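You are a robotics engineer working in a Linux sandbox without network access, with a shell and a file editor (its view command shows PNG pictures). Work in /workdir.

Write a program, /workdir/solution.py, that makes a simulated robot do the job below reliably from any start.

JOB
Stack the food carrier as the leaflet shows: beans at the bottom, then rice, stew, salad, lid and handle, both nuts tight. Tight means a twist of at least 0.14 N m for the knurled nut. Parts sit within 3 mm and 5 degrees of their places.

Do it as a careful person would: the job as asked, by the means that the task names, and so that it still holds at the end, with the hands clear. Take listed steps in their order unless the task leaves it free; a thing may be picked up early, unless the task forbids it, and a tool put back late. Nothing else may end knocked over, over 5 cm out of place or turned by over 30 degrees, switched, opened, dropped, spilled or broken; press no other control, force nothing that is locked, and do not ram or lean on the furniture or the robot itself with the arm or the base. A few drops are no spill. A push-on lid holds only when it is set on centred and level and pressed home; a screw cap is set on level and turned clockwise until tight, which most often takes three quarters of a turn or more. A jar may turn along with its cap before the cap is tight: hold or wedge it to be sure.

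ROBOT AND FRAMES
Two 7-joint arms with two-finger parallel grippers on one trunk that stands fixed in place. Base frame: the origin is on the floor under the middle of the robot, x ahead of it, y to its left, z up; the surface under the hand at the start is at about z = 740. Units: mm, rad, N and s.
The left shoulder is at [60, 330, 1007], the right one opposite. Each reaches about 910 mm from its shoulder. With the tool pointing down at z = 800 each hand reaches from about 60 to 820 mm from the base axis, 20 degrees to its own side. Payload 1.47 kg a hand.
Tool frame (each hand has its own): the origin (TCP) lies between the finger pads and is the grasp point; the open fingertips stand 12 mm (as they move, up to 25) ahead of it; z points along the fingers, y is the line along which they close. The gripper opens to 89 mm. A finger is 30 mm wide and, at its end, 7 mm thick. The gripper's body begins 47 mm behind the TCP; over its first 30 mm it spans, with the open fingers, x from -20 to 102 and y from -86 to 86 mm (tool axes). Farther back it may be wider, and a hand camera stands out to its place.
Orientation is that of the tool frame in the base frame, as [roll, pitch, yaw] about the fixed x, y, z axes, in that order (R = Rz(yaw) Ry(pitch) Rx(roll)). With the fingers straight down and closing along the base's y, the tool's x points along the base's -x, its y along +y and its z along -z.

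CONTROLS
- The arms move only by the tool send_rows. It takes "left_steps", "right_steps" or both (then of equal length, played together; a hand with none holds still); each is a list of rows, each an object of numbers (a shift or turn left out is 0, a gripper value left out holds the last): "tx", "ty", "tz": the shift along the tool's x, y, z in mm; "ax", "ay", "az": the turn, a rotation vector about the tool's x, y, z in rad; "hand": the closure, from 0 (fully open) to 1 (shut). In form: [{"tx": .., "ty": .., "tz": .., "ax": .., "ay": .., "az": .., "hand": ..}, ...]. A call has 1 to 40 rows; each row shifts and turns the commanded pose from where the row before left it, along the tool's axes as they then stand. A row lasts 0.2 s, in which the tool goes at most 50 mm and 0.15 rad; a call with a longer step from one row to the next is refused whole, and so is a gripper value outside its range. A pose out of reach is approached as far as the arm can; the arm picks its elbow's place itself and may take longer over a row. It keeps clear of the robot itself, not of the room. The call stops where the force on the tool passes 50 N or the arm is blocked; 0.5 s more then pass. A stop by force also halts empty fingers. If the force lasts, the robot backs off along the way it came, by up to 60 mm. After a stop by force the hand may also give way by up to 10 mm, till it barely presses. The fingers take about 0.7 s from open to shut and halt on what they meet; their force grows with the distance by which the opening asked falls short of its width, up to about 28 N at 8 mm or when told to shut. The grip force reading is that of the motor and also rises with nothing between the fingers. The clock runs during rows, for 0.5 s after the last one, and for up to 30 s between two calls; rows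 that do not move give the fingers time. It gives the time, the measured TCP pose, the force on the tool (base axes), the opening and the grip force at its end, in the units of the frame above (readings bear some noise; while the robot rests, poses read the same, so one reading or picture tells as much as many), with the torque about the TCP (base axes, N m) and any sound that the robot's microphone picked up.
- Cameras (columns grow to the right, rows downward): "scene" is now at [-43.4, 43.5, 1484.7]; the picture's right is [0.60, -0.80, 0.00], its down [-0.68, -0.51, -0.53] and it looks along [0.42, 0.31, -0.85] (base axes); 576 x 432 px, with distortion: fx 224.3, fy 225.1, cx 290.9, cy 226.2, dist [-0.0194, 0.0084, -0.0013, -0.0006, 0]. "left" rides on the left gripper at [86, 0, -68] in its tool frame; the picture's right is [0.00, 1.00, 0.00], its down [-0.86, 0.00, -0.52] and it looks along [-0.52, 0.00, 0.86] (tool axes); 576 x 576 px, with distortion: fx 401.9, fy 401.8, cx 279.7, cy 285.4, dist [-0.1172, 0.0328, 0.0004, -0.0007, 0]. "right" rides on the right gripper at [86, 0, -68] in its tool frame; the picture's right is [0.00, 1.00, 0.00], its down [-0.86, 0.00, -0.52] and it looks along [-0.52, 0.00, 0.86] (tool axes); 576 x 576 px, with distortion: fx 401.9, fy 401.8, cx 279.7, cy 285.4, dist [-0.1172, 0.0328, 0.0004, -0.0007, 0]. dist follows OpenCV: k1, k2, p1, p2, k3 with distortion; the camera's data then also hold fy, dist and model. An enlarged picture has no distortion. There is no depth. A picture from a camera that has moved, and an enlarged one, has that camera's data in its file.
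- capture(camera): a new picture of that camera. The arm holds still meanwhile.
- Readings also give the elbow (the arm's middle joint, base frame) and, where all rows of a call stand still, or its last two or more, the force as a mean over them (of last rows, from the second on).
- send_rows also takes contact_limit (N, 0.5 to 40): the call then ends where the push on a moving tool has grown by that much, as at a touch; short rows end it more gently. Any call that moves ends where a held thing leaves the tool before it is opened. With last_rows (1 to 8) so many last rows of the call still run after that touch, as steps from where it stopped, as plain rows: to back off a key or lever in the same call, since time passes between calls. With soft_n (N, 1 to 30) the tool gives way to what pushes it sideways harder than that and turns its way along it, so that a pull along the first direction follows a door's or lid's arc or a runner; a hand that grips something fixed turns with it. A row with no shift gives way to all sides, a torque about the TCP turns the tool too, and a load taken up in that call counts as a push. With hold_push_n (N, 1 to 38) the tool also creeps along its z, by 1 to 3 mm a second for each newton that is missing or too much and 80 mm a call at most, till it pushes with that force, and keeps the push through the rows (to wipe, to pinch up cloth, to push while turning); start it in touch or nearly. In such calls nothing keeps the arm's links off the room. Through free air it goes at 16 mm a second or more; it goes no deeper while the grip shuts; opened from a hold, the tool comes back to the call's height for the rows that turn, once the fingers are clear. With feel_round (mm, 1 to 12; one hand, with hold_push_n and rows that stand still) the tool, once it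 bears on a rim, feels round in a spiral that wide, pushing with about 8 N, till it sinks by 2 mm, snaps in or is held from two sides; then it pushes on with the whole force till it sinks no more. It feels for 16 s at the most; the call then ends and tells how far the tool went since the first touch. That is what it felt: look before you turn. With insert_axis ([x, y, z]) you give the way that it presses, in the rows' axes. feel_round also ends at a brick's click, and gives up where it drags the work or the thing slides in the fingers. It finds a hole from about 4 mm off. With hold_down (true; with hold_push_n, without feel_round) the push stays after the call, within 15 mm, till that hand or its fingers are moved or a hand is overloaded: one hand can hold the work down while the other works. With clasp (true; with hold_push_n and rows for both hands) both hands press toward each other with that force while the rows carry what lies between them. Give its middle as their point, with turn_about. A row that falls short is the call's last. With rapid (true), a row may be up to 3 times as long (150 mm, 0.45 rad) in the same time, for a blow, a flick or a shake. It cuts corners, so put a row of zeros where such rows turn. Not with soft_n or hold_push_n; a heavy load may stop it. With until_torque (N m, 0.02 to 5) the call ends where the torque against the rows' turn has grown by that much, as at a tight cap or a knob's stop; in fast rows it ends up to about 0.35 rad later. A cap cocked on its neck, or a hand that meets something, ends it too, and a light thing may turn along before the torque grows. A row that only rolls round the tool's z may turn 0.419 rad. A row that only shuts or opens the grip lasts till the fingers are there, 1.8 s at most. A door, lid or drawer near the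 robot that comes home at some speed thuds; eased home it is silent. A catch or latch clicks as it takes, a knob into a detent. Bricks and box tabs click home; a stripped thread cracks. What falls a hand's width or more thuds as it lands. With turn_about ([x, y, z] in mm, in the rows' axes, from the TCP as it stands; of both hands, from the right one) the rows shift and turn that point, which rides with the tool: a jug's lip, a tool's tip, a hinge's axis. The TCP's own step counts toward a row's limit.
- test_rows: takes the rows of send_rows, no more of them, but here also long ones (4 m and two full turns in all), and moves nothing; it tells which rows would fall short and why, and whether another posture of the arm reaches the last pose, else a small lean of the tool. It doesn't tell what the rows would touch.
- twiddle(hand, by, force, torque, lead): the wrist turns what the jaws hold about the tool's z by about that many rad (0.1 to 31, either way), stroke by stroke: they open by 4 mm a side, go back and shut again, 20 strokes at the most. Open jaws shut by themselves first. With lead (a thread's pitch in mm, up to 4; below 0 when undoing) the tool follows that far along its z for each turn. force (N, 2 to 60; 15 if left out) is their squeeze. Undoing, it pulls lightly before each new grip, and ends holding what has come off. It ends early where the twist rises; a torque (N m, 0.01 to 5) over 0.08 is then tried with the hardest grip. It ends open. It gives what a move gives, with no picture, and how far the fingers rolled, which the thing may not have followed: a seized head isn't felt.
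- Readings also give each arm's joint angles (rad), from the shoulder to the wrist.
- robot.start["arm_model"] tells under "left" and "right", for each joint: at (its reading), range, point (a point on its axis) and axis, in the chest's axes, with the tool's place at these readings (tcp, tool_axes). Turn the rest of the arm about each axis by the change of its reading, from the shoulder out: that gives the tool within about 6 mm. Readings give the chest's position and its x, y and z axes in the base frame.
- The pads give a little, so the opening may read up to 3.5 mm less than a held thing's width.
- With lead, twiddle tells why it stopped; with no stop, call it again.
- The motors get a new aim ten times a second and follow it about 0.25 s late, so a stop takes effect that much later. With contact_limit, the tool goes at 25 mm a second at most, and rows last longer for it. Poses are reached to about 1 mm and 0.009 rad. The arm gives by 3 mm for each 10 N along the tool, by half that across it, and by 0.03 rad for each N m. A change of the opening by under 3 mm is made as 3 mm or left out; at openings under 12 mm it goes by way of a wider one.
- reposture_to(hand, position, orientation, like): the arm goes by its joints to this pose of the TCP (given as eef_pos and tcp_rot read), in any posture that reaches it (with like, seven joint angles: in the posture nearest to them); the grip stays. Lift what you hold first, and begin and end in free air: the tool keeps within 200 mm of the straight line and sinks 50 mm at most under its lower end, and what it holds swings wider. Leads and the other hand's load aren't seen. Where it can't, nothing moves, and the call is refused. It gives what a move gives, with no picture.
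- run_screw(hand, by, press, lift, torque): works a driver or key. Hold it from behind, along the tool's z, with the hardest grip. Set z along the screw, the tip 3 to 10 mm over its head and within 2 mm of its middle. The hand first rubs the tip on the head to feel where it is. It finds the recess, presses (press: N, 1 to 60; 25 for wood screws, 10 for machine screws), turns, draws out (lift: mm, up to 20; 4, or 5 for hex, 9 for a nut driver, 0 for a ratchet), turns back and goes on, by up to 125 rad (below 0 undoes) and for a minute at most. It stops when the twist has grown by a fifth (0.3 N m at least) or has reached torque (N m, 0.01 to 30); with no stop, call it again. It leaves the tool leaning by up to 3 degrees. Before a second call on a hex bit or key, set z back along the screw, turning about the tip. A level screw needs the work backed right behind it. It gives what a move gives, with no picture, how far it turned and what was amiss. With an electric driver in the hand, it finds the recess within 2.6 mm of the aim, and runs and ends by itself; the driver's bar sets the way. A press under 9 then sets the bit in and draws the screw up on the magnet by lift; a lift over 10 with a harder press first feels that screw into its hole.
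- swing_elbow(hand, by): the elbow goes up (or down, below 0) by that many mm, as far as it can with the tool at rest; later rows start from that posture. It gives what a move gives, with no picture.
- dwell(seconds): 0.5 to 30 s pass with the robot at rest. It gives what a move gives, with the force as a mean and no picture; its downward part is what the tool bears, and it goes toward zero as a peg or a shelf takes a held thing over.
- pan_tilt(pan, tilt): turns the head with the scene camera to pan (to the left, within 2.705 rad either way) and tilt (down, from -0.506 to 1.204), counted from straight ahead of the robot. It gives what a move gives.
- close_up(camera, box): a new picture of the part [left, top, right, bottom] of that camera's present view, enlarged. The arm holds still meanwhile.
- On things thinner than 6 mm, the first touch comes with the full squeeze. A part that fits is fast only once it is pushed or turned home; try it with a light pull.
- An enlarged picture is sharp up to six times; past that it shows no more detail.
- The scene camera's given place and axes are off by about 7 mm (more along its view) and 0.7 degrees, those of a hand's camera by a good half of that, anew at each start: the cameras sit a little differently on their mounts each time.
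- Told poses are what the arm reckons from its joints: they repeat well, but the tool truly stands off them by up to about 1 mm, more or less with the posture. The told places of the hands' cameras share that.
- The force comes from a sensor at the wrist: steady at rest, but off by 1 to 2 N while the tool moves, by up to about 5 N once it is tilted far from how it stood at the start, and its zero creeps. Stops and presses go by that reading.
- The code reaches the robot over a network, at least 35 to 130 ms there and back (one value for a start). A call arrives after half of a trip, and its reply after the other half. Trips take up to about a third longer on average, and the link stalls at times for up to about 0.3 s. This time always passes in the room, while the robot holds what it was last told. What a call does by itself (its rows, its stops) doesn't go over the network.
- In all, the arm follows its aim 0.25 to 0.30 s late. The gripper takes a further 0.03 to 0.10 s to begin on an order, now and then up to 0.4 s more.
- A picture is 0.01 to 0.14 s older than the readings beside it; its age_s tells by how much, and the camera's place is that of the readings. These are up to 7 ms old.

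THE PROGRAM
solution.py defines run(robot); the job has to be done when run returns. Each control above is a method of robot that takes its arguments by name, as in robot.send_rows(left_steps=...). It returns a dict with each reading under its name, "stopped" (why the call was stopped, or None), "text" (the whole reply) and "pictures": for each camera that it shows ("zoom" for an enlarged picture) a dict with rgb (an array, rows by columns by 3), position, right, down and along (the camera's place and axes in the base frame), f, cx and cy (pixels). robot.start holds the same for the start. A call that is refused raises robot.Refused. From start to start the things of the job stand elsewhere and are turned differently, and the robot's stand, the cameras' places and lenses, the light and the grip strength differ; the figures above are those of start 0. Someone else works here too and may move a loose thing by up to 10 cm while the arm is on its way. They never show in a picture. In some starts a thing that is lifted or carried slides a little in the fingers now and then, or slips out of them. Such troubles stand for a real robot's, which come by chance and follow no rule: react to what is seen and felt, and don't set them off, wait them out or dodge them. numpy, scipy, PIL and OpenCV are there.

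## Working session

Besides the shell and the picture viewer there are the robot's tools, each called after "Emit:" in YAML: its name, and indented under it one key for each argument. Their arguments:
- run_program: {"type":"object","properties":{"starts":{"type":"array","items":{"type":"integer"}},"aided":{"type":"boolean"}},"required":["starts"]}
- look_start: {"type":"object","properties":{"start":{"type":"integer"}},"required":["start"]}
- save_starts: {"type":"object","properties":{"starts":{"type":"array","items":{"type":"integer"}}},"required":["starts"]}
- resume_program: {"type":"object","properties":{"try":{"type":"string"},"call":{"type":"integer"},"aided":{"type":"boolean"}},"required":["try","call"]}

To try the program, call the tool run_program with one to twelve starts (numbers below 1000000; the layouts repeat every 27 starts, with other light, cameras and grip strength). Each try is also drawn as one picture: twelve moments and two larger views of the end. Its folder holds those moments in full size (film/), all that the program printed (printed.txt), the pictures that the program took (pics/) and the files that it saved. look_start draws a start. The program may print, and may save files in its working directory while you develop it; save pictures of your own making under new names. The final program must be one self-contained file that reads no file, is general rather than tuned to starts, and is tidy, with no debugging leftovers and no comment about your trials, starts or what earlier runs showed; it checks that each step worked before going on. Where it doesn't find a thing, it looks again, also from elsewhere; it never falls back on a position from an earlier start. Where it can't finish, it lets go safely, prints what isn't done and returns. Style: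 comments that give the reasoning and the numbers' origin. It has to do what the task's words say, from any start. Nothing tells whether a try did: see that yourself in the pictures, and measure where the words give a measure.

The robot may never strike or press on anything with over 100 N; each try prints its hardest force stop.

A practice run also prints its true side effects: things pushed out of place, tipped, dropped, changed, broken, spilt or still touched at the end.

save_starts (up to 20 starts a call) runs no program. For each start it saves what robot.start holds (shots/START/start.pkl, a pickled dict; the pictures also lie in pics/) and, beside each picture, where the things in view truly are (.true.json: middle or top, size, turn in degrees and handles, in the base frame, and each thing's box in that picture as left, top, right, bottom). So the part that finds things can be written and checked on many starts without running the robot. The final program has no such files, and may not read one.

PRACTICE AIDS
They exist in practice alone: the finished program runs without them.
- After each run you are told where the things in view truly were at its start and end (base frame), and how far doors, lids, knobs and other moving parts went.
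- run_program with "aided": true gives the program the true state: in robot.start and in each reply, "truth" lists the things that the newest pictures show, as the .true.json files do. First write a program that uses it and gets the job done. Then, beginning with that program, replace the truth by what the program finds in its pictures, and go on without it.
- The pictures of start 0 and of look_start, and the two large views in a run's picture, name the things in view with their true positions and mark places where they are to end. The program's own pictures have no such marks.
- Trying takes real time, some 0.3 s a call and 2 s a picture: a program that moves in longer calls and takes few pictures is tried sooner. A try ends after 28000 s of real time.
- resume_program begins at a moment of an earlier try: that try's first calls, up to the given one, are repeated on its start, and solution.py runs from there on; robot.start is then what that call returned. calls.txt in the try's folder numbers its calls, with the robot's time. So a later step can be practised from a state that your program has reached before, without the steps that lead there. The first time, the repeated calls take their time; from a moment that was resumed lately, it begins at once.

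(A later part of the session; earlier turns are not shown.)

```bash
cd /workdir; cat src/p1*; cat build.sh
```

```text
"""Stack the food carrier: four pans, lid, handle and two knurled nuts.

The left hand does the work and its camera does all the measuring: the parts'
outlines are matched to the edges in its pictures.  Units are mm, rad and N.
"""
import cv2
import numpy as np
from scipy.spatial.transform import Rotation

# ---------------------------------------------------------------- the parts
# Sizes of the parts, measured in enlarged pictures.  A part's origin is the
# middle of its underside; its x runs through the two holes or rods.
TABLE = 740.0                     # height of the top, from the task
RIM_IN, RIM_OUT = 55.35, 58.0     # radii of the rim, of pans and dish alike
PAN_HEIGHT, EAR_TOP = 46.0, 39.2
FOOD_TOP = 28.0                   # the food lies 18 mm under the rim
DISH_FLOOR, DISH_RIM = 5.0, 11.0
PAN_PITCH = 40.0                  # a pan's foot sinks 6 mm into the one below
ROD_X, ROD_RADIUS, ROD_TOP = 72.0, 3.0, 206.0
HOLE_RADIUS = 4.5                 # so a hole has 1.5 mm of play on a rod
LID_RADIUS, LID_EDGE, LID_FACE = 58.9, 8.0, 10.5
KNOB_RADIUS, KNOB_TOP = 21.0, 23.0
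STRAP_END, STRAP_TOP = 86.0, 5.0
BAR_Z, BAR_RADIUS, BAR_END = 40.3, 7.9, 36.0
POST_X, POST_RADIUS = 29.0, 3.0   # the handle's bar stands on two posts
NUT_RADIUS, NUT_TOP, NUT_SHOULDER = 12.3, 16.0, 4.0
# The leaflet is an A3 sheet that leans back from its foot, on a prop.
LEAFLET_SIDE, LEAFLET_RIDGE, LEAFLET_PROP = 210.0, np.array([134.0, 0, 265.0]), 193.0
PANS = ("beans", "rice", "stew", "salad")                       # bottom first
# How far over a part's underside its holes begin.
HOLE_Z = {**{name: EAR_TOP - 3 for name in PANS}, "handle": 0.0, "nut": 0.0}

# ---------------------------------------------------------------- geometry
UP = np.array([0.0, 0.0, 1.0])
DOWN = np.diag([1.0, -1.0, -1.0])     # fingers down, camera toward the base's x


def turn(vector):
    return Rotation.from_rotvec(vector).as_matrix()


def turn_vector(matrix):
    return Rotation.from_matrix(matrix).as_rotvec()


def turn_z(angle):
    c, s = np.cos(angle), np.sin(angle)
    return np.array([[c, -s, 0.0], [s, c, 0.0], [0.0, 0.0, 1.0]])


def heading(angle):
    return np.array([np.cos(angle), np.sin(angle), 0.0])


def bearing(vector):
    return float(np.arctan2(vector[1], vector[0]))


def wrap(angle, period=2 * np.pi):
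    return (angle + period / 2) % period - period / 2


def length(vector):
    return np.linalg.norm(vector, axis=-1)


def apart(a, b):
    """Distance of two points as seen from above."""
    return length(np.asarray(a)[..., :2] - np.asarray(b)[..., :2])


class Pose:
    """A place p and axes R (as columns)."""

    def __init__(self, p, R):
        self.p, self.R = np.array(p, float), np.array(R, float)

    def __matmul__(self, other):
        return Pose(self.place(other.p), self.R @ other.R)

    def inverse(self):
        return Pose(-self.R.T @ self.p, self.R.T)

    def place(self, points):
        return np.asarray(points, float) @ self.R.T + self.p

    def local(self, points):
        return (np.asarray(points, float) - self.p) @ self.R

    def shifted(self, by):
        return Pose(self.p + by, self.R)

    def raised(self, by):
        return self.shifted(by * UP)

    def backed(self, by):
        """Drawn back along its own z."""
        return self.shifted(-by * self.R[:, 2])

    def at_height(self, z):
        return self.raised(z - self.p[2])

    def nudged(self, step):
        """Shifted by step[:3] and turned in place by step[3:], in base axes."""
        return Pose(self.p + step[:3], turn(step[3:]) @ self.R)

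    def step_to(self, other):
        return np.append(other.p - self.p, turn_vector(other.R @ self.R.T))

    @property
    def yaw(self):
        return bearing(self.R[:, 0])

    @property
    def tilt(self):
        """Angle between the z axis and the plumb line, up or down."""
        return float(np.arccos(min(1.0, abs(self.R[2, 2]))))


def standing(xy, yaw=0.0, z=TABLE):
    return Pose([xy[0], xy[1], z], turn_z(yaw))


# A handle that has fallen over rests on an edge of its strap and on its bar,
# which here lies over the origin.
ON_ITS_SIDE = Pose([0, 39.9, 13.6], turn([np.radians(98), 0, 0]))


def has_fallen(pose):
    return pose.tilt > 1.0


# ---------------------------------------------------------------- outlines
# An outline is a list of points on a part's edges with their tangents, as an
# array of n x 2 x 3.  It depends on the eye's place (in the part's frame),
# since round things show another silhouette from each side.
def arc(centre, radius, count, start=0.0, end=2 * np.pi):
    a = start + (end - start) * (np.arange(count) + 0.5) / count
    c, s, zero = np.cos(a), np.sin(a), 0 * a
    return np.stack([centre + radius * np.stack([c, s, zero], 1),
                     np.stack([-s, c, zero], 1)], 1)


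def half_ring(centre, radius, count, eye, far):
    middle = bearing(eye - centre) + (np.pi if far else 0.0)
    return arc(np.array(centre, float), radius, count, middle - 1.4, middle + 1.4)


def line(a, b, count):
    a, b = np.array(a, float), np.array(b, float)
    points = a + (b - a) * (np.arange(count)[:, None] + 0.5) / count
    return np.stack([points, np.tile((b - a) / length(b - a), (count, 1))], 1)


def flanks(a, b, radius, count, eye):
    """The two silhouette lines of a cylinder from a to b."""
    a, b = np.array(a, float), np.array(b, float)
    axis = (b - a) / length(b - a)
    out = eye - a - axis * ((eye - a) @ axis)
    distance = max(length(out), 1.01 * radius)
    out, k = out / distance, radius / distance
    offsets = [radius * (k * out + side * np.sqrt(1 - k * k) * np.cross(axis, out))
               for side in (1, -1)]
    return np.vstack([line(a + o, b + o, count) for o in offsets])


def drum(radius, bottom, top, count, eye):
    """The silhouette of an upright cylinder: its foot wherever its side shows, else its top."""
    ring = arc([0, 0, top], radius, count)
    ring[ring[:, 0, :2] @ eye[:2] > radius ** 2, 0, 2] = bottom
    if apart(eye, [0, 0]) < 0.3 * (eye[2] - top):
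        return ring
    return np.vstack([ring, flanks([0, 0, bottom], [0, 0, top], radius, 4, eye)])


def chamfered_end(radius, chamfer, count, eye):
    """The end, at the origin, of a cylinder below it: its flat face and its silhouette."""
    face, shoulder = arc([0, 0, 0], radius - chamfer, count), arc([0, 0, -chamfer], radius, count)
    outward = np.cross(face[:, 1], UP)

    def seen(ring, normals):
        return ((eye - ring[:, 0]) * normals).sum(1) > 0

    return np.vstack([face[seen(face, UP) | seen(face, outward + UP)],
                      shoulder[seen(shoulder, outward + UP) != seen(shoulder, outward)]])


def tabs(root, tip, half_width, corner, z, count):
    """Two flat tabs with rounded corners, one toward each end of the x axis."""
    one = np.vstack([piece for side in (1, -1) for piece in (
        line([root, side * half_width, z], [tip - corner, side * half_width, z], count),
        arc([tip - corner, side * (half_width - corner), z], corner, 8, 0, side * np.pi / 2))])
    return np.vstack([one, one * [-1, -1, 1]])


def holes(z, radius):
    return np.vstack([arc([side * ROD_X, 0, z], radius, 16) for side in (1, -1)])


def rim(z, eye):
    # Outside, the rim is chamfered by 1 mm; a flat line of sight passes over that.
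    outer, top = arc([0, 0, z - 1], RIM_OUT, 64), arc([0, 0, z], RIM_OUT - 1.05, 64)
    flat = RIM_OUT - outer[:, 0, :2] @ eye[:2] / RIM_OUT > eye[2] - z
    outer[flat] = top[flat]
    return np.vstack([arc([0, 0, z], RIM_IN, 80), outer])


def sighted_at(edges, eye, z):
    """Where the lines of sight to these edges pass the height z."""
    points = edges[:, 0]
    return (points + (z - points[:, 2:]) / (eye[2] - points[:, 2:]) * (eye - points))[:, :2]


def past_rim(edges, eye, z):
    """Those edges outside a vessel that its rim, at height z, doesn't hide."""
    return edges[length(sighted_at(edges, eye, z)) > RIM_OUT + 1]


PAN_EARS = np.vstack([tabs(60, 85, 13.1, 11.3, EAR_TOP, 6), holes(EAR_TOP, HOLE_RADIUS + 0.2)])
FRAME_EARS = tabs(61, 85, 14.1, 12.5, 3.8, 5)
STRAP = tabs(0, STRAP_END, 13.1, 12.6, 0, 18)


def pan_outline(eye):
    return np.vstack([rim(PAN_HEIGHT, eye), past_rim(PAN_EARS, eye, PAN_HEIGHT)])


def dish_outline(eye):
    return np.vstack([rim(DISH_RIM, eye), past_rim(FRAME_EARS, eye, DISH_RIM)])


def frame_outline(eye):
    return np.vstack([dish_outline(eye)] + [flanks([x, 0, 15], [x, 0, ROD_TOP], ROD_RADIUS, 38, eye)
                                            for x in (ROD_X, -ROD_X)])


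def tip_outline(eye):
    """The last 10 mm of a rod, as an enlarged picture shows them."""
    radius = ROD_RADIUS - 0.05
    return np.vstack([chamfered_end(radius, 1.0, 32, eye), flanks([0, 0, -10], [0, 0, -1], radius, 8, eye)])


def lid_outline(eye):
    return np.vstack([arc([0, 0, LID_EDGE], LID_RADIUS, 80),
                      drum(KNOB_RADIUS - 0.1, LID_FACE, KNOB_TOP - 0.4, 44, eye)])


def past_bar(edges, eye):
    """Those edges under a handle's bar that it doesn't hide."""
    points = edges[:, 0]
    sight = eye - points
    across = np.maximum((sight[:, 1:] ** 2).sum(1), 1e-6)
    share = (([0, BAR_Z] - points[:, 1:]) * sight[:, 1:]).sum(1) / across
    nearest = points + share[:, None] * sight
    return edges[(share < 0) | (length(nearest[:, 1:] - [0, BAR_Z]) > BAR_RADIUS + 1)
                 | (abs(nearest[:, 0]) > BAR_END + 8)]


def posts_and_bar(eye):
    edges = [flanks([2 - BAR_END, 0, BAR_Z], [BAR_END - 2, 0, BAR_Z], BAR_RADIUS, 16, eye)]
    for side in (1, -1):
        edges.append(posed_outline(lambda e: chamfered_end(BAR_RADIUS, 2.0, 24, e),
                                   Pose([side * BAR_END, 0, BAR_Z], turn([0, side * np.pi / 2, 0])), eye))
        if abs(eye[1]) > 1.5 * abs(eye[2]):      # from above, the posts hardly show
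            x = side * POST_X
            edges.append(flanks([x, 0, 13], [x, 0, 31], POST_RADIUS, 14, eye))
    return np.vstack(edges)


def handle_outline(eye):
    """From any side, as the handle may have fallen over."""
    outward = np.cross(STRAP[:, 1], UP)
    outward *= np.sign((outward * STRAP[:, 0]).sum(1))[:, None]
    sight = eye - STRAP[:, 0]
    # A side of the strap shows both its edges once it is seen at 6 degrees or more.
    side_seen = (sight * outward).sum(1) > 0.1 * length(sight)
    near, far = (STRAP_TOP, 0.0) if eye[2] > STRAP_TOP / 2 else (0.0, STRAP_TOP)
    strap = [STRAP + [near * UP, 0 * UP], STRAP[side_seen] + [far * UP, 0 * UP]]
    if abs(eye[2]) > 0.5 * abs(eye[1]):
        strap.append(holes(near, HOLE_RADIUS - 0.2))
    return np.vstack([past_bar(np.vstack(strap), eye), posts_and_bar(eye)])


def past_handle(edges, eye):
    """Those edges under a handle that it doesn't hide."""
    return past_bar(edges[abs(sighted_at(edges, eye, STRAP_TOP / 2)[:, 1]) > 16], eye)


def nut_outline(eye):
    return np.vstack([drum(NUT_RADIUS, NUT_SHOULDER, NUT_TOP - 0.7, 44, eye),
                      half_ring([0, 0, NUT_TOP - 0.4], 3.2, 8, eye, far=True),
                      half_ring([0, 0, NUT_TOP], 3.45, 8, eye, far=False)])


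def posed_outline(outline, pose, eye):
    """A part's outline in the frame in which the part has this pose."""
    edges = outline(pose.local(eye))
    return np.stack([pose.place(edges[:, 0]), edges[:, 1] @ pose.R.T], 1)


OUTLINES = {"frame": frame_outline, "lid": lid_outline, "handle": handle_outline,
            "nut": nut_outline, **{name: pan_outline for name in PANS}}


def kind(name):
    """'nut 1' and 'nut 2' are both of the kind 'nut'."""
    return name.split()[0]


# ---------------------------------------------------------------- solids
FULL_OPENING = 88.8
CAMERA = np.array([86.0, 0.0, -68.0])     # on the tool, from the task


def finger_reach(opening):
    """How far the fingertips stand ahead of the TCP: they swing on an arc."""
    return float(np.interp(opening, [0, 27, 44, 62, 75, FULL_OPENING],
                           [24.7, 25.1, 24, 20.8, 17.3, 12.3]))


class Block:
    """A box between two values each of x, y and z, its upright edges rounded."""

    def __init__(self, x, y, z, rounding=0.0):
        spans = np.array([x, y, z], float)
        self.middle, self.half = spans.mean(1), abs(spans[:, 1] - spans[:, 0]) / 2
        self.core, self.rounding = self.half[:2] - rounding, rounding

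    def gap(self, points):
        """The least distance from any of the points; 0 if one is inside."""
        out = abs(points - self.middle)
        beside = length(np.maximum(out[:, :2] - self.core, 0)) - self.rounding
        return np.hypot(np.maximum(beside, 0), np.maximum(out[:, 2] - self.half[2], 0)).min()

    def skin(self, step=14.0):
        """Points on the top and on the sides, `step` apart at the most."""
        axes = [np.linspace(-h, h, int(np.ceil(2 * h / step)) + 1) for h in self.half]
        grid = np.stack(np.meshgrid(*axes), -1).reshape(-1, 3)
        grid = grid[(abs(grid[:, :2]) == self.half[:2]).any(1) | (grid[:, 2] == self.half[2])]
        core = np.clip(grid[:, :2], -self.core, self.core)
        out = grid[:, :2] - core
        grid[:, :2] = core + out * np.minimum(1, self.rounding / (length(out) + 1e-9))[:, None]
        return grid + self.middle


def cylinder(radius, z, x=0.0):
    return Block((x - radius, x + radius), (-radius, radius), z, radius)


def strip(z):
    """The strap, or a pair of ears."""
    return Block((-STRAP_END, STRAP_END), (-13.3, 13.3), z, 11)


def finger_shapes(opening, margin):
    """The fingers as their camera shows them: tip, shank, joint and two links.

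    Each is the hull of two cuts across the tool's z, and each cut is given by
    its half width in x, its span in y and its z.
    """
    tip, y = finger_reach(opening), opening / 2
    shapes = [[(14.5, y, y + 6.5, tip), (14.5, y, y + 6.5, tip - 18)],
              [(14, y, y + 11.5, tip - 18), (14, y, y + 11.5, tip - 44)],
              [(12, y + 4, y + 16, tip - 41), (12, y + 2, y + 18, tip - 50)],
              [(8, y + 2, y + 17, tip - 45), (6, y + 2, y + 35, tip - 61)],
              [(6, y + 2, y + 35, tip - 61), (6, 8, 75, -80)]]
    return [np.array([[end * (half + margin), side * span, z + margin]
                      for half, inner, outer, z in cuts for end in (1, -1)
                      for span in (inner - margin, outer + margin)])
            for cuts in shapes for side in (1, -1)]


def hand_blocks(opening):
    """Fingers, body, camera and wrist, in the tool frame: all that might knock."""
    tip, y = finger_reach(opening), opening / 2
    fingers = [Block((-16, 16), (side * y, side * (y + thick)), (tip - end, tip - start))
               for side in (1, -1)
               for thick, start, end in ((7, 0, 17), (12, 17, 42), (24, 41, 55), (45, 50, 72))]
    return fingers + [Block((-40, 40), (-62, 62), (-150, -55), 20),
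                      Block((20, 103), (-17, 17), (-110, -50)), cylinder(55, (-300, -150))]


BLOCKS = {"frame": [cylinder(RIM_OUT, (0, DISH_RIM)), strip((0, 4))]
          + [cylinder(ROD_RADIUS, (0, ROD_TOP), side * ROD_X) for side in (1, -1)],
          "lid": [cylinder(LID_RADIUS, (0, LID_FACE)), cylinder(KNOB_RADIUS, (LID_FACE, KNOB_TOP))],
          "handle": [strip((0, STRAP_TOP)), Block((-BAR_END, BAR_END), (-BAR_RADIUS, BAR_RADIUS),
                                                  (STRAP_TOP, BAR_Z + BAR_RADIUS))],
          "nut": [cylinder(NUT_RADIUS, (0, NUT_TOP))],
          **{name: [cylinder(RIM_OUT, (0, PAN_HEIGHT)), strip((EAR_TOP - 3, EAR_TOP))]
             for name in PANS}}
SKINS = {name: np.vstack([block.skin() for block in blocks]) for name, blocks in BLOCKS.items()}
SKINS["leaflet"] = np.array([foot + share * (LEAFLET_RIDGE - foot) + [0, y, 0]
                             for foot in np.array([[0, 0, 0], [LEAFLET_PROP, 0, 0]])
                             for share in np.linspace(0, 1, 16)
                             for y in np.linspace(-LEAFLET_SIDE, LEAFLET_SIDE, 22)])

#!/bin/sh
# build.sh [extra files]: solution.py = src + extras
cd /workdir; cat src/p1.py src/p2.py src/p3.py src/p4.py "$@" > solution.py; cd /tmp && python3 -c "import sys; sys.path.insert(0,'/workdir'); sys.dont_write_bytecode=True; import solution"; wc -l /workdir/solution.py
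```

```bash
cd /workdir; cat src/p2.py
```

```text
# ---------------------------------------------------------------- pictures
class Mount:
    """Where a hand's camera sits on its tool.

    The told place is off by some mm and tenths of a degree, anew each time;
    `error` is that offset in the camera's axes, found by calibrate().
    """

    def __init__(self):
        self.told, self.error, self.known = [], np.zeros(6), False

    def note(self, tool, camera):
        self.told.append(tool.inverse() @ camera)

    def on_tool(self):
        """The told mount; a mean, as the TCP's readings bear some noise."""
        turns = Rotation.from_matrix([m.R for m in self.told]).mean()
        return Pose(np.median([m.p for m in self.told], axis=0), turns.as_matrix())


class View:
    """One picture of a hand's camera with all that is known about it."""

    def __init__(self, picture, mount, tool, opening):
        self.develop(picture)
        self.mount = mount
        mount.note(tool, self.told)
        # The camera's place is steadier than the TCP's reading.
        self.tool = self.told @ mount.on_tool().inverse()
        self.free[-26:] = 0                       # the gripper's body shows there
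        self.hide(self.tool, finger_shapes(opening, 0.3 if mount.known else 6.0))

    def develop(self, picture):
        self.rgb = picture["rgb"].astype(np.float32)
        self.lens = [picture["f"], picture.get("fy", picture["f"]), picture["cx"], picture["cy"]]
        self.distortion = picture.get("dist", np.zeros(5))
        # In an enlarged picture an edge is some pixels wide; all pixel
        # measures grow with it.  500 px is a little over the plain focal length.
        self.grain = max(1.0, np.sqrt(picture["f"] / 500))
        self.smooth = cv2.GaussianBlur(self.rgb, (0, 0), 0.7 * self.grain)
        axes = np.array([picture["right"], picture["down"], picture["along"]]).T
        self.told = Pose(picture["position"], Rotation.from_matrix(axes).as_matrix())
        self.free, self.covers = np.ones(self.rgb.shape[:2], np.uint8), []

    @property
    def camera(self):
        error = self.mount.error
        return self.told @ Pose(error[:3], turn(error[3:]))

    def project(self, points):
        seen = self.camera.local(points)
        depth = np.maximum(seen[..., 2], 1.0)
        # Far outside the picture the lens's formula folds back; stay short of it.
        x, y = (np.clip(seen[..., i] / depth, -1.5, 1.5) for i in (0, 1))
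        k1, k2, p1, p2 = self.distortion[:4]
        r2 = x * x + y * y
        gain = 1 + k1 * r2 + k2 * r2 * r2
        fx, fy, cx, cy = self.lens
        return np.stack([fx * (x * gain + 2 * p1 * x * y + p2 * (r2 + 2 * x * x)) + cx,
                         fy * (y * gain + p1 * (r2 + 2 * y * y) + 2 * p2 * x * y) + cy], -1)

    def hide(self, pose, shapes):
        """Leave out the pixels that these convex shapes cover, and a seam round them."""
        self.covers.append((pose, shapes))
        for points in shapes:
            hull = cv2.convexHull(self.project(pose.place(points)).round().astype(np.int32))
            cv2.fillConvexPoly(self.free, hull, 0)
            cv2.polylines(self.free, [hull], True, 0, 3)

    def shows(self, pixels):
        u, v = (np.round(pixels[..., i]).astype(int) for i in (0, 1))
        rows, columns = self.free.shape
        inside = (u >= 3) & (v >= 3) & (u < columns - 3) & (v < rows - 3)
        return inside & (self.free[np.clip(v, 0, rows - 1), np.clip(u, 0, columns - 1)] > 0)

    def sample(self, pixels):
        pixels = pixels.astype(np.float32)
        return cv2.remap(self.smooth, pixels[..., 0], pixels[..., 1], cv2.INTER_LINEAR,
                         borderMode=cv2.BORDER_REPLICATE)

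    def colours(self, points):
        """The colours at those of the points that the picture shows."""
        pixels = self.project(points)
        pixels = pixels[self.shows(pixels)]
        return self.sample(pixels[None])[0] if len(pixels) else np.zeros((0, 3))

    def ray(self, pixel):
        fx, fy, cx, cy = self.lens
        flat = cv2.undistortPoints(np.array([[pixel]], float), np.array(
            [[fx, 0, cx], [0, fy, cy], [0, 0, 1]]), np.array(self.distortion, float))
        return self.camera.R @ np.append(flat.ravel(), 1.0)

    def on_level(self, pixel, z):
        ray, eye = self.ray(pixel), self.camera.p
        return eye + ray * (z - eye[2]) / min(ray[2], -1e-3)


class CloseUp(View):
    """An enlarged part of a view."""

    def __init__(self, picture, whole):
        self.develop(picture)
        self.mount = whole.mount
        for cover in whole.covers:
            self.hide(*cover)


# ---------------------------------------------------------------- edge fitting
FAINTEST_EDGE = 3.0     # grey levels per pixel; the pictures' grain stays below


class Edges:
    """What a picture shows across an outline, within `reach` pixels of it."""

    def __init__(self, view, outline, pose, spread=None, reach=3.0):
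        edges = outline(pose.local(view.camera.p))
        self.view, self.total = view, len(edges)
        edges = edges[view.shows(view.project(pose.place(edges[:, 0])))]
        self.points = pose.place(edges[:, 0])
        self.count = len(edges)
        if not self.count:
            return
        pixels = view.project(self.points)
        along = view.project(self.points + 0.2 * edges[:, 1] @ pose.R.T) - pixels
        along *= view.grain / np.maximum(length(along), 1e-9)[:, None]
        across = along[:, ::-1] * [1, -1]
        # By how many grains each point moves across its edge per mm of shift ...
        self.by_shift = np.stack([((view.project(self.points + 0.2 * axis) - pixels) * across).sum(1)
                                  for axis in np.eye(3)], 1) / (0.2 * view.grain ** 2)
        # ... and so per step of the whole pose.
        self.by_step = self.about(pose.p)
        if spread is not None:
            reach += min(40.0, np.percentile(length(self.by_step @ spread.T), 90) * 2.2)
        reach = np.ceil(reach)
        self.offsets = np.arange(-reach, reach + 0.1, 0.5)
        ladder = np.arange(-reach - 1, reach + 1.1, 0.5)
        across_line = pixels[:, None] + ladder[:, None] * across[:, None]
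        profile = sum(view.sample(across_line + k * along[:, None]) for k in (-1.3, 0, 1.3)) / 3
        slope = length(profile[:, 2:] - profile[:, :-2])
        before, here, after = slope[:, :-2], slope[:, 1:-1], slope[:, 2:]
        peak = (here >= before) & (here > after) & (here > FAINTEST_EDGE)
        # Strong edges count little more than clear ones: a glint is no better.
        self.strength = peak * here / (here + 2 * FAINTEST_EDGE)
        self.exact = self.offsets + 0.25 * (before - after) / np.minimum(
            before - 2 * here + after, -1e-6)

    def about(self, centre):
        return np.hstack([self.by_shift, np.cross(self.points - centre, self.by_shift)])

    def support(self, steps, blur):
        """How well each of these steps would lay the outline on edges."""
        tent = np.clip(1 - abs(self.offsets[:, None] - self.offsets) / (2 * blur), 0, 1)
        near = (self.strength[:, None, :] * tent).max(2)
        near -= near.mean(1, keepdims=True)       # clutter fits everywhere: no merit
        index = np.round((steps @ self.by_step.T - self.offsets[0]) * 2).astype(int)
        return near[np.arange(self.count), np.clip(index, 0, len(self.offsets) - 1)].sum(1)

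    def nearest(self, width):
        """Each point's distance to its likeliest edge, and the weight of that."""
        merit = self.strength * np.exp(-0.5 * (self.offsets / width) ** 2)
        rows, best = np.arange(self.count), merit.argmax(1)
        found = merit[rows, best] > 0.01
        miss = np.where(found, self.exact[rows, best], 0.0)
        return miss, found * self.strength[rows, best] / (1 + (2 * miss / width) ** 2)


class Fit:
    """A fitted pose; `quality` is the share of its visible outline that lies on
    edges, `seen` the share of the outline that is visible."""

    def __init__(self, pose, quality, seen):
        self.pose, self.quality, self.seen = pose, quality, seen

    def good(self, quality=0.55, seen=0.45):
        return self.quality >= quality and self.seen >= seen


# A spread is the doubt about a pose: each of its rows is a step (see
# Pose.nudged) by which the pose may be off, one standard deviation long.
def flat_spread(shift, yaw=0.0, rise=0.0, tilt=0.0):
    """The doubt about a thing that stands about level."""
    return np.diag([shift, shift, rise, tilt, tilt, yaw])


def hinged_spread(pose, hinge, shifts, turns):
    """The doubt about a thing that can slide along a hinge's axes and turn about them."""
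    slides, axes = hinge.R.T * np.c_[shifts], hinge.R.T * np.c_[turns]
    return np.block([[slides, 0 * axes], [np.cross(axes, pose.p - hinge.p), axes]])


def fit(views, outline, guess, spread):
    """The pose near `guess` at which the outline lies on the pictures' edges.

    A shrinking random search finds the right edges among their neighbours,
    then least squares settle on them.  Both count in standard deviations.
    """
    def gather(pose, **how):
        every = [Edges(view, outline, pose, **how) for view in views]
        return [e for e in every if e.count], sum(e.total for e in every)

    dice = np.random.default_rng(0)
    pose, gone = guess, np.zeros(6)
    for share in (1.0, 0.35):
        edges, _ = gather(pose, spread=share * spread)
        if not edges:
            return Fit(guess, 0.0, 0.0)
        pull = 0.005 * sum(e.count for e in edges)
        scale = share * max(np.median(length(e.by_step @ spread.T)) for e in edges)
        best = np.zeros((1, 6))
        for narrow in (1.0, 0.4, 0.15):
            steps = dice.normal(size=(1200, 6)) * share * narrow * spread.any(1)
            steps = np.vstack([best, steps + best[np.arange(1200) % len(best)]])
            blur = float(np.clip(0.25 * narrow * scale, 0.75, 3.0))
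            merit = sum(e.support(steps @ spread, blur) for e in edges)
            best = steps[np.argsort(pull * length(steps + gone) ** 2 - merit)[:8]]
        pose, gone = pose.nudged(best[0] @ spread), gone + best[0]
    for width in (2.0, 1.4, 1.0, 1.0):
        edges, total = gather(pose, reach=2 * width + 1)
        if not edges:
            return Fit(guess, 0.0, 0.0)
        miss, weight = np.hstack([e.nearest(width) for e in edges])
        # Neighbouring points err alike, so each counts as 1.5 px, not as its 0.3.
        slopes = np.vstack([e.by_step for e in edges]) @ spread.T / 1.5
        step = np.linalg.solve(slopes.T * weight @ slopes + np.eye(6),
                               slopes.T @ (weight * miss / 1.5) - gone)
        pose, gone = pose.nudged(step @ spread), gone + step
    return Fit(pose, float(np.mean((weight > 0) & (abs(miss) < 1.0))), len(miss) / total)


def best_fit(views, outline, starts, enough=0.8):
    """The best fit from several (guess, spread), tried in turn till one is good enough."""
    best = None
    for guess, spread in starts:
        result = fit(views, outline, guess, spread)
        if best is None or result.quality > best.quality + 0.02:
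            best = result
        if best.quality >= enough:
            break
    return best


def calibrate(mount, views, poses, doubt):
    """Find the camera's mount error together with the parts' places.

    The parts stood still in all the views.  Views with the wrist rolled
    differently pin the offset across the tool; the parts' known sizes and the
    table's height pin the rest.  `doubt` is the share of the error still left.
    """
    names = sorted(poses)
    size, sightings = 6 + 3 * len(names), []
    for view in views:
        for index, name in enumerate(names):
            outline, pose = OUTLINES[kind(name)], poses[name]
            edges = Edges(view, outline, pose)
            if edges.count < 0.5 * edges.total:
                continue
            # Each picture picks its own edges first, lest all settle on wrong ones.
            seen = fit([view], outline, pose, doubt * flat_spread(5.0, 0.02, 4.0, 0.007))
            if not seen.good(0.65):
                continue
            edges = Edges(view, outline, seen.pose)
            miss, weight = edges.nearest(1.0)
            miss -= edges.by_step @ [*(pose.p - seen.pose.p), *turn_vector(pose.R @ seen.pose.R.T)]
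            camera, slopes = view.camera, np.zeros((edges.count, size))
            moved = -edges.about(camera.p)
            slopes[:, :3], slopes[:, 3:6] = moved[:, :3] @ camera.R, moved[:, 3:] @ camera.R
            slopes[:, 6 + 3 * index:9 + 3 * index] = edges.by_step[:, [0, 1, 5]]
            sightings.append((slopes, miss, weight))
    # The task gives the mount as good to about 4 mm and 0.4 degrees.
    pull = (1.5 / np.array([4.0] * 3 + [0.007] * 3 + [30.0, 30.0, 0.3] * len(names))) ** 2
    step = np.zeros(size)
    for tolerance in (10.0, 2.0, 1.0, 0.7):      # px; sightings that disagree fade out
        normal, right = np.diag(pull), -pull * np.append(mount.error, np.zeros(size - 6))
        for slopes, miss, weight in sightings:
            discord = np.average((miss - slopes @ step) ** 2, weights=weight)
            trusted = slopes.T * weight / (1 + discord / tolerance ** 2) ** 2
            normal, right = normal + trusted @ slopes, right + trusted @ miss
        step = np.linalg.solve(normal, right)
    mount.error = mount.error + step[:6]
    for name, (x, y, yaw) in zip(names, step[6:].reshape(-1, 3)):
        poses[name] = poses[name].nudged(np.array([x, y, 0, 0, 0, yaw]))


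# ---------------------------------------------------------------- finding parts
def tint(rgb):
    """Red and blue against green, as logarithms: shade doesn't change them."""
    logs = np.log(np.asarray(rgb, np.float32) + 6)
    return logs[..., [0, 2]] - logs[..., 1:2]


def is_red(rgb):
    return tint(rgb)[..., 0] > 0.5


def is_leafy(rgb):
    return (tint(rgb)[..., 1] < -0.5) & (tint(rgb)[..., 0] < -0.1)


def disc_points(pose, z, inner, outer):
    """Points all over a level ring on a part."""
    return pose.place(np.vstack([arc([0, 0, z], r, 40)[:, 0] for r in np.linspace(inner, outer, 5)]))


def shows_nut(view, pose):
    # A glare pales the nut's red to 0.35; steel stays under 0.1 in any light.
    face = view.colours(disc_points(pose, NUT_TOP, 6, 10))
    return len(face) > 100 and np.mean(tint(face)[:, 0] > 0.2) > 0.75


class Plan:
    """A picture redrawn from straight above, as if all lay `rise` above `base`."""

    STEP = 2.0      # mm per cell

    def __init__(self, view, base, rise):
        self.base, z = base, base + rise
        eye, ahead = view.camera.p, view.camera.R[:, 2]
        height = eye[2] - z
        centre = eye + ahead * height * 0.8
        half = min(450.0, 1.1 * height + 60)
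        axis = np.arange(-half, half, self.STEP)
        x, y = np.meshgrid(centre[0] + axis, centre[1] + axis, indexing="ij")
        self.points = np.stack([x, y, np.full_like(x, z)], -1)
        pixels = view.project(self.points)
        self.valid = cv2.erode(view.shows(pixels).astype(np.uint8), np.ones((3, 3))) > 0
        # Blur the picture by as much as it shrinks, lest thin rims fall between cells.
        shrink = view.lens[0] * self.STEP / height
        blurred = cv2.GaussianBlur(view.rgb, (0, 0), max(0.6, 0.4 * shrink))
        self.rgb = cv2.remap(blurred, *np.moveaxis(pixels.astype(np.float32), -1, 0), cv2.INTER_LINEAR)
        gx, gy = (cv2.Sobel(self.rgb, -1, i, 1 - i, scale=0.125) for i in (0, 1))
        # Edge directions as doubled angles, so that dark to light and light to
        # dark count alike; their length is near 1 for any clear edge.
        xx, yy, xy = (gx * gx).sum(2), (gy * gy).sum(2), (gx * gy).sum(2)
        gain = (self.valid / (xx + yy + 30)).astype(np.float32)
        self.grain = [cv2.GaussianBlur(c * gain, (0, 0), 0.6) for c in (xx - yy, 2 * xy)]

    def match(self, edges, yaw):
        """How well the flat outline, so turned, fits at each cell: up to 1."""
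        points, tangents = (edges[:, i] @ turn_z(yaw).T for i in (0, 1))
        cells = np.round(points[:, :2] / self.STEP).astype(int)
        half = abs(cells).max()
        doubled = 2 * np.arctan2(tangents[:, 1], tangents[:, 0]) + np.pi
        total = 0
        for grain, weight in zip(self.grain, (np.cos(doubled), np.sin(doubled))):
            kernel = np.zeros((2 * half + 1,) * 2, np.float32)
            np.add.at(kernel, tuple((cells + half).T), weight / len(cells))
            total = total + cv2.filter2D(grain, -1, kernel, borderType=cv2.BORDER_CONSTANT)
        return total

    def best_places(self, edges, yaws, least, count):
        """The best few places and turns for an outline, 40 mm apart or more."""
        matches = np.array([self.match(edges, yaw) for yaw in yaws])
        best, places = matches.max(0), []
        while len(places) < count and best.max() > least:
            cell = np.unravel_index(best.argmax(), best.shape)
            yaw = yaws[matches[(slice(None), *cell)].argmax()]
            places.append(standing(self.points[cell], yaw, self.base))
            best[apart(self.points, self.points[cell]) < 40] = 0
        return places


class Finder:
    """Finds the parts that stand on the table, anywhere in a picture."""

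    def __init__(self, views, shoulder):
        # The table fills most of the band that the arm works in.
        band = np.array([shoulder * [1, 1, 0] + r * heading(a) + TABLE * UP
                         for r in range(450, 700, 10) for a in np.arange(-0.5, 0.9, 0.02)])
        colours = np.vstack([view.colours(band) for view in views])
        self.brightness = np.median(colours.mean(1))
        tints = tint(colours)
        self.table = np.median(tints, axis=0)
        for _ in range(3):
            self.table = np.median(tints[length(tints - self.table) < 0.15], axis=0)

    def is_table(self, rgb):
        # Bare steel lies about 0.35 from the table's tint: draw the line halfway.
        return length(tint(rgb) - self.table) < 0.17

    def surroundings(self, view, pose, radius):
        """The share of table round a place, and the table's brightness there."""
        ring = view.colours(disc_points(pose, 0, radius, radius + 25))
        table = self.is_table(ring)
        if not table.any():
            return 0.0, 1.0
        return table.mean(), np.percentile(ring[table].mean(1), 70)

    def contents(self, view, pose):
        """Which pan this is, by its food."""
        food = view.colours(disc_points(pose, 0.5 * (FOOD_TOP + PAN_HEIGHT), 8, 36))
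        around, brightness = self.surroundings(view, pose, 70)
        if len(food) < 60 or around < 0.25:
            return None
        grey = food.mean(1)
        if is_red(food).mean() > 0.5:
            return "stew"
        if is_leafy(food).mean() > 0.5:
            return "salad"
        if np.median(grey) < 0.55 * brightness:
            return "beans"
        # Grains make rice speckled; the dish and the lid are smooth.
        speckle = np.median(abs(np.diff(grey))) / np.median(grey)
        return "rice" if speckle > 0.025 and self.is_table(food).mean() < 0.3 else None

    def is_what_it_seems(self, view, name, pose):
        """Whether the colours inside a fitted outline are that part's."""
        if name in PANS:
            return self.contents(view, pose) == name
        around, brightness = self.surroundings(view, standing(pose.p, z=pose.p[2]),
                                               18 if name == "nut" else 66)
        if name == "nut":
            return around > 0.4 and shows_nut(view, pose)
        if name == "handle":
            dark = view.colours(pose.place(line([-30, 0, BAR_Z], [30, 0, BAR_Z], 30)[:, 0]))
            if has_fallen(pose):      # its strap is then seen edge on
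                return len(dark) > 20 and around > 0.25 and self.is_table(dark).mean() < 0.5 \
                    and np.median(dark) < 0.7 * brightness
            light = view.colours(pose.place(np.vstack(
                [line([s * 45, 0, STRAP_TOP], [s * 64, 0, STRAP_TOP], 15)[:, 0] for s in (1, -1)])))
        else:
            dark = view.colours(disc_points(pose, KNOB_TOP if name == "lid" else DISH_FLOOR, 3, 14))
            light = view.colours(disc_points(pose, LID_EDGE, 38, 48))
        if min(len(dark), len(light)) < 10 or around < 0.25 or self.is_table(light).mean() > 0.5:
            return False
        black_middle = np.median(dark) < 0.7 * np.median(light)
        if name == "frame":
            return not black_middle and np.median(light) > 0.55 * brightness
        return black_middle and not is_red(light).any()

    def confirms(self, view, name, result):
        """Whether a fit shows that part.  Rims look alike: unless nearly all of
        the outline lies on edges, the colours have to agree as well."""
        return result.good(0.75, 0.25) or (
            result.good(0.52, 0.25) and self.is_what_it_seems(view, name, result.pose))

    def turned(self, view, outline, pose):
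        """A round part's pose, turned to where its ears show best."""
        def merit(yaw):
            edges = Edges(view, outline, standing(pose.p, yaw, pose.p[2]))
            return edges.nearest(2.0)[1].sum() if edges.count else 0.0
        return standing(pose.p, max(np.arange(0, np.pi, 0.05), key=merit), pose.p[2])

    def guesses(self, view, wanted, base):
        """Rough places of things that might be the wanted parts."""
        # Until the mount is known the height is doubtful too.
        rise = 0.5 if view.mount.known else 4.0
        centred = flat_spread(3.0, rise=rise)
        if wanted & set(PANS):
            ring = arc([0, 0, 0], RIM_OUT - 1, 120)
            for pose in Plan(view, base, PAN_HEIGHT).best_places(ring, [0.0], 0.2, 7):
                name = self.contents(view, pose)
                if name in wanted:
                    pose = fit([view], lambda eye: rim(PAN_HEIGHT, eye), pose, centred).pose
                    yield name, self.turned(view, pan_outline, pose)
        if wanted & {"frame", "lid", "handle"}:
            plan = Plan(view, base, LID_EDGE)
            for pose in plan.best_places(arc([0, 0, 0], RIM_OUT + 0.7, 120), [0.0], 0.2, 7):
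                if "lid" in wanted and self.is_what_it_seems(view, "lid", pose):
                    yield "lid", pose
                elif "frame" in wanted and self.is_what_it_seems(view, "frame", pose):
                    pose = fit([view], lambda eye: rim(DISH_RIM, eye), pose, centred).pose
                    yield "frame", self.turned(view, dish_outline, pose)
            if "handle" in wanted:
                fallen = posed_outline(posts_and_bar, ON_ITS_SIDE, 400 * UP)
                poses = plan.best_places(STRAP, np.arange(0, np.pi, 0.07), 0.25, 5) + [
                    pose @ ON_ITS_SIDE for pose in plan.best_places(fallen, np.arange(0, 2 * np.pi, 0.08), 0.25, 6)]
                for pose in poses:
                    if self.is_what_it_seems(view, "handle", pose):
                        yield "handle", pose
        if "nut" in wanted:
            red = (is_red(view.smooth) & (view.free > 0)).astype(np.uint8)
            _, _, stats, middles = cv2.connectedComponentsWithStats(red)
            for area, middle in zip(stats[1:, cv2.CC_STAT_AREA], middles[1:]):
                place = view.on_level(middle, base + 0.6 * NUT_TOP)
                radius = view.lens[0] * NUT_RADIUS / max(view.camera.local(place)[2], 1.0)
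                if 0.55 < area / (np.pi * radius ** 2) < 1.8:
                    yield "nut", standing(place, z=base)

    def find(self, view, wanted, base=TABLE):
        """The wanted kinds of parts that the picture shows, as (kind, Fit)."""
        found = []
        for name, pose in self.guesses(view, set(wanted), base):
            rise = 0.0 if view.mount.known else 4.0
            spread = flat_spread(2.5, 0.0 if name in ("lid", "nut") else 0.04, rise)
            result = fit([view], OUTLINES[name], pose, spread)
            if result.good(0.65) and self.is_what_it_seems(view, name, result.pose):
                result.pose = result.pose.at_height(pose.p[2] if has_fallen(pose) else base)
                found.append((name, result))
        return found

    def leaflet(self, views, frame):
        """The middle of the leaflet's foot, its x pointing behind it; or None.

        It only has to be kept clear of, so a few mm will do: a random search
        for the pose with paper just inside its edges and table just outside.
        """
        def seam(inset):
            up = LEAFLET_RIDGE / length(LEAFLET_RIDGE)
            side = np.array([0, LEAFLET_SIDE - inset, 0])
            return np.vstack([line(inset * up - side, inset * up + side, 12)[:, 0]] + [
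                line(s * side, s * side + 150 * up, 4)[:, 0] for s in (1, -1)])

        insets = np.array([-45, -20, -6, 6, 20, 45])
        points, signs = np.vstack([seam(inset) for inset in insets]), np.repeat(np.sign(insets), 20)
        papers = [view.free * np.where(self.is_table(view.smooth), -1, view.smooth.mean(2)
                                       > 1.3 * self.brightness) for view in views]

        def merits(poses):
            spots = np.array([standing(pose, pose[2]).place(points) for pose in poses])
            total = np.zeros(spots.shape[:2])
            for view, paper in zip(views, papers):
                pixels = view.project(spots)
                u, v = np.moveaxis(np.clip(pixels, 0, len(paper) - 1).astype(int), -1, 0)
                total += view.shows(pixels) * paper[v, u] * signs
            return np.clip(total, -1, 1).mean(1)

        dice, best = np.random.default_rng(0), np.array([[frame.p[0] + 120, frame.p[1], 0.0]])
        for narrow in (1.0, 0.3, 0.1, 0.03):
            poses = best[np.arange(1500) % len(best)] + narrow * dice.normal(size=(1500, 3)) * [90, 130, 0.3]
            best = poses[np.argsort(-merits(poses))[:10]]
        return standing(best[0], best[0, 2]) if merits(best[:1])[0] > 0.45 else None
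```

```bash
cd /workdir; cat src/p3.py
```

```text
# ---------------------------------------------------------------- the arm
class Trouble(Exception):
    """A step didn't work out, in a way that is worth another attempt."""


class Arm:
    """One arm, moved by poses of its tool.

    The tool's turn is told by its roll, the angle from the arm's outward
    direction to the camera's side, and by its lean away from the shoulder.
    """

    # From the arm's model: the TCP lies 247 mm ahead of the wrist and 76 mm
    # beside it, and the arm stretches to 649 mm.  A straight arm settles slowly.
    WRIST_BACK, WRIST_ASIDE, STRETCH = 247.0, 76.0, 641.0
    FOLDED = 380.0        # short of its stretch by more, the arm is in its own way
    # The last joint turns 3.05 rad either way; the elbow's swing uses some of it.
    ROLL = 2.6
    ROW_TURN, ROW_ROLL, ROWS = 0.14, 0.41, 40      # just under the limits of send_rows

    def __init__(self, robot, side):
        self.robot, self.side, self.mount = robot, side, Mount()
        chest = Pose(robot.start["chest position"], np.transpose(robot.start["chest axes"]))
        self.shoulder = chest.place(robot.start["arm_model"][side]["point"][0])
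        self.read(robot.start)
        # Rows are steps from the commanded pose, which is never told: `aim` is
        # the estimate of it, and `fixes` counts the readings that it rests on.
        self.aim, self.fixes = self.pose, 1

    def read(self, reply):
        def reading(name):
            return np.array(reply[f"{self.side}_{name}"])
        self.pose = Pose(reading("eef_pos"), Rotation.from_euler("xyz", reading("tcp_rot")).as_matrix())
        self.force, self.moment = reading("force"), reading("moment")
        self.opening = float(reading("grip_width"))
        self.last_joint = reading("joint angles")[-1] * (1 if self.side == "left" else -1)
        return reply["stopped"]

    # Geometry.
    def azimuth(self, point):
        return bearing(point - self.shoulder)

    def at(self, azimuth, radius, z):
        return self.shoulder * [1, 1, 0] + radius * heading(azimuth) + z * UP

    def posed(self, point, roll=0.0, lean=0.0):
        azimuth = self.azimuth(point)
        return Pose(point, turn(-lean * heading(azimuth + np.pi / 2)) @ turn_z(azimuth + roll) @ DOWN)

    def attitude(self, pose):
        """The tool's roll, and its swing: the turn from straight down, in axes that roll along."""
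        axis = np.cross(-UP, pose.R[:, 2])
        swing = axis * pose.tilt / max(length(axis), 1e-9)
        yaw = bearing(turn(-swing) @ pose.R[:, 0])
        return wrap(yaw - self.azimuth(pose.p)), swing @ turn_z(yaw)

    def slack(self, pose):
        """By how much the arm could stretch farther at this pose."""
        wrist = pose.local(self.shoulder) + [0, 0, self.WRIST_BACK]
        return self.STRETCH - np.hypot(wrist[2], length(wrist[:2]) - self.WRIST_ASIDE)

    def can_take(self, pose):
        return 0 <= self.slack(pose) <= self.FOLDED and abs(self.attitude(pose)[0]) <= self.ROLL

    def drawn_in(self, pose, more=0.0):
        """The pose, brought as much nearer as the arm needs to reach it."""
        inward = -heading(self.azimuth(pose.p))
        while self.slack(pose) < 0 and apart(pose.p, self.shoulder) > 300:
            pose = pose.shifted(2 * inward)
        return pose.shifted(more * inward)

    def between(self, start, end, step):
        """A pose a row, on a straight line.

        The wrist rolls the way that is open to it, and a level load stays level.
        """
        (roll, swing), (end_roll, end_swing) = self.attitude(start), self.attitude(end)
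        if length(turn_vector(start.R.T @ self.aim.R)) < 0.1:
            # Half a turn is the same either way round; the joint tells which it is.
            roll = self.last_joint + wrap(roll - self.last_joint)
        yaw = roll + self.azimuth(start.p)
        by = end_roll + self.azimuth(end.p) - yaw
        if abs(wrap(by)) < 0.1 and abs(roll) > self.ROLL:
            by = wrap(by)
        count = int(np.ceil(max(length(end.p - start.p) / step, 1e-3,
                                np.hypot(by, length(end_swing - swing)) / self.ROW_TURN)))
        return [Pose(start.p + share * (end.p - start.p),
                     turn_z(yaw + share * by) @ turn(swing + share * (end_swing - swing)) @ DOWN)
                for share in np.arange(1, count + 1) / count]

    def through(self, corners, step):
        """A pose a row, from corner to corner."""
        way = []
        for start, end in zip(corners, corners[1:]):
            if length(start.step_to(end)) > 1e-6:
                # A row at rest keeps the lagging arm from cutting the corner.
                way += way[-1:] + self.between(start, end, step)
        return way

    # Motion.
    def rows(self, poses, opening=None):
        rows = []
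        for before, after in zip([self.aim] + poses, poses):
            step = before.inverse() @ after
            rows.append(dict(zip(("tx", "ty", "tz", "ax", "ay", "az"),
                                 np.round([*step.p, *turn_vector(step.R)], 6).tolist())))
            if opening is not None:
                rows[-1]["hand"] = 1 - opening / FULL_OPENING
        return rows

    def follow(self, poses, opening=None, **stops):
        """Go through the poses; True if one of the stops asked for ended the way."""
        for first in range(0, len(poses), self.ROWS):
            some = poses[first:first + self.ROWS]
            rows = {self.side + "_steps": self.rows(some, opening)}
            stopped = self.read(self.robot.send_rows(**rows, **stops))
            if not stopped:
                self.aim = some[-1]
                continue
            if "row's line" in stopped:
                self.aim = self.nearest_on([self.aim] + some)
            else:
                self.aim, self.fixes = self.pose, 1
            if "asked" not in stopped:
                raise Trouble(stopped.split(";")[0])
            return True
        return False

    def nearest_on(self, way):
        """The pose on this way that is nearest to the tool."""
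        weights, best = np.repeat([1.0, 100.0], 3) ** 2, []      # a rad counts as 100 mm
        for before, after in zip(way, way[1:]):
            step, gone = before.step_to(after), before.step_to(self.pose)
            share = np.clip(gone * step @ weights / max(step ** 2 @ weights, 1e-9), 0, 1)
            best.append(((gone - share * step) ** 2 @ weights, before.nudged(share * step)))
        return min(best, key=lambda pair: pair[0])[1]

    def go(self, goal, step=35.0, opening=None):
        self.run(self.between(self.aim, goal, step), opening)

    def run(self, poses, opening=None):
        """Go through free air, and make sure of arriving."""
        goal = poses[-1]
        # The arm lags by 0.3 s: a row at rest lets it arrive before a picture.
        self.follow(poses + [goal], opening)
        for _ in range(3):
            miss = self.pose.step_to(goal)
            if length(miss[:3]) < 4 and length(miss[3:]) < 0.03:
                return
            self.rest(1.0)
            self.aim, self.fixes = self.pose, 1
            self.follow(self.between(self.aim, goal, 20.0) + [goal])
        raise Trouble("the arm doesn't get to its aim")

    def feel(self, goal, step, force):
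        """Go gently toward a pose; True if the tool met something."""
        return self.follow(self.between(self.aim, goal, step), contact_limit=force)

    def spin(self, roll, step=ROW_ROLL, **stops):
        """Turn the tool about its own z to this roll."""
        by = self.attitude(self.aim)[0] - roll
        count = int(abs(by) / step) + 1
        poses = [self.aim @ Pose([0, 0, 0], turn_z(by * (row + 1) / count)) for row in range(count)]
        return self.follow(poses + poses[-1:], **stops)

    def grip(self, opening):
        self.follow([self.aim], opening)

    def rest(self, seconds):
        self.read(self.robot.dwell(seconds=seconds))

    def look(self):
        picture = self.robot.capture(camera=self.side)["pictures"][self.side]
        view = View(picture, self.mount, self.pose, self.opening)
        # The tool stops up to 1 mm off its aim, now here, now there.  Chasing
        # that would double it, so the aim follows the mean of the last few.
        self.pose, self.fixes = view.tool, min(self.fixes + 1, 4)
        self.aim = self.aim.nudged(self.aim.step_to(self.pose) / self.fixes)
        return view

    def close_up(self, view, point):
        """The part of the present view round this point, enlarged four times."""
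        half = len(view.rgb) // 8
        u, v = np.clip(view.project(point), half, len(view.rgb) - half).astype(int).tolist()
        reply = self.robot.close_up(camera=self.side, box=[u - half, v - half, u + half, v + half])
        return CloseUp(reply["pictures"]["zoom"], view)
```

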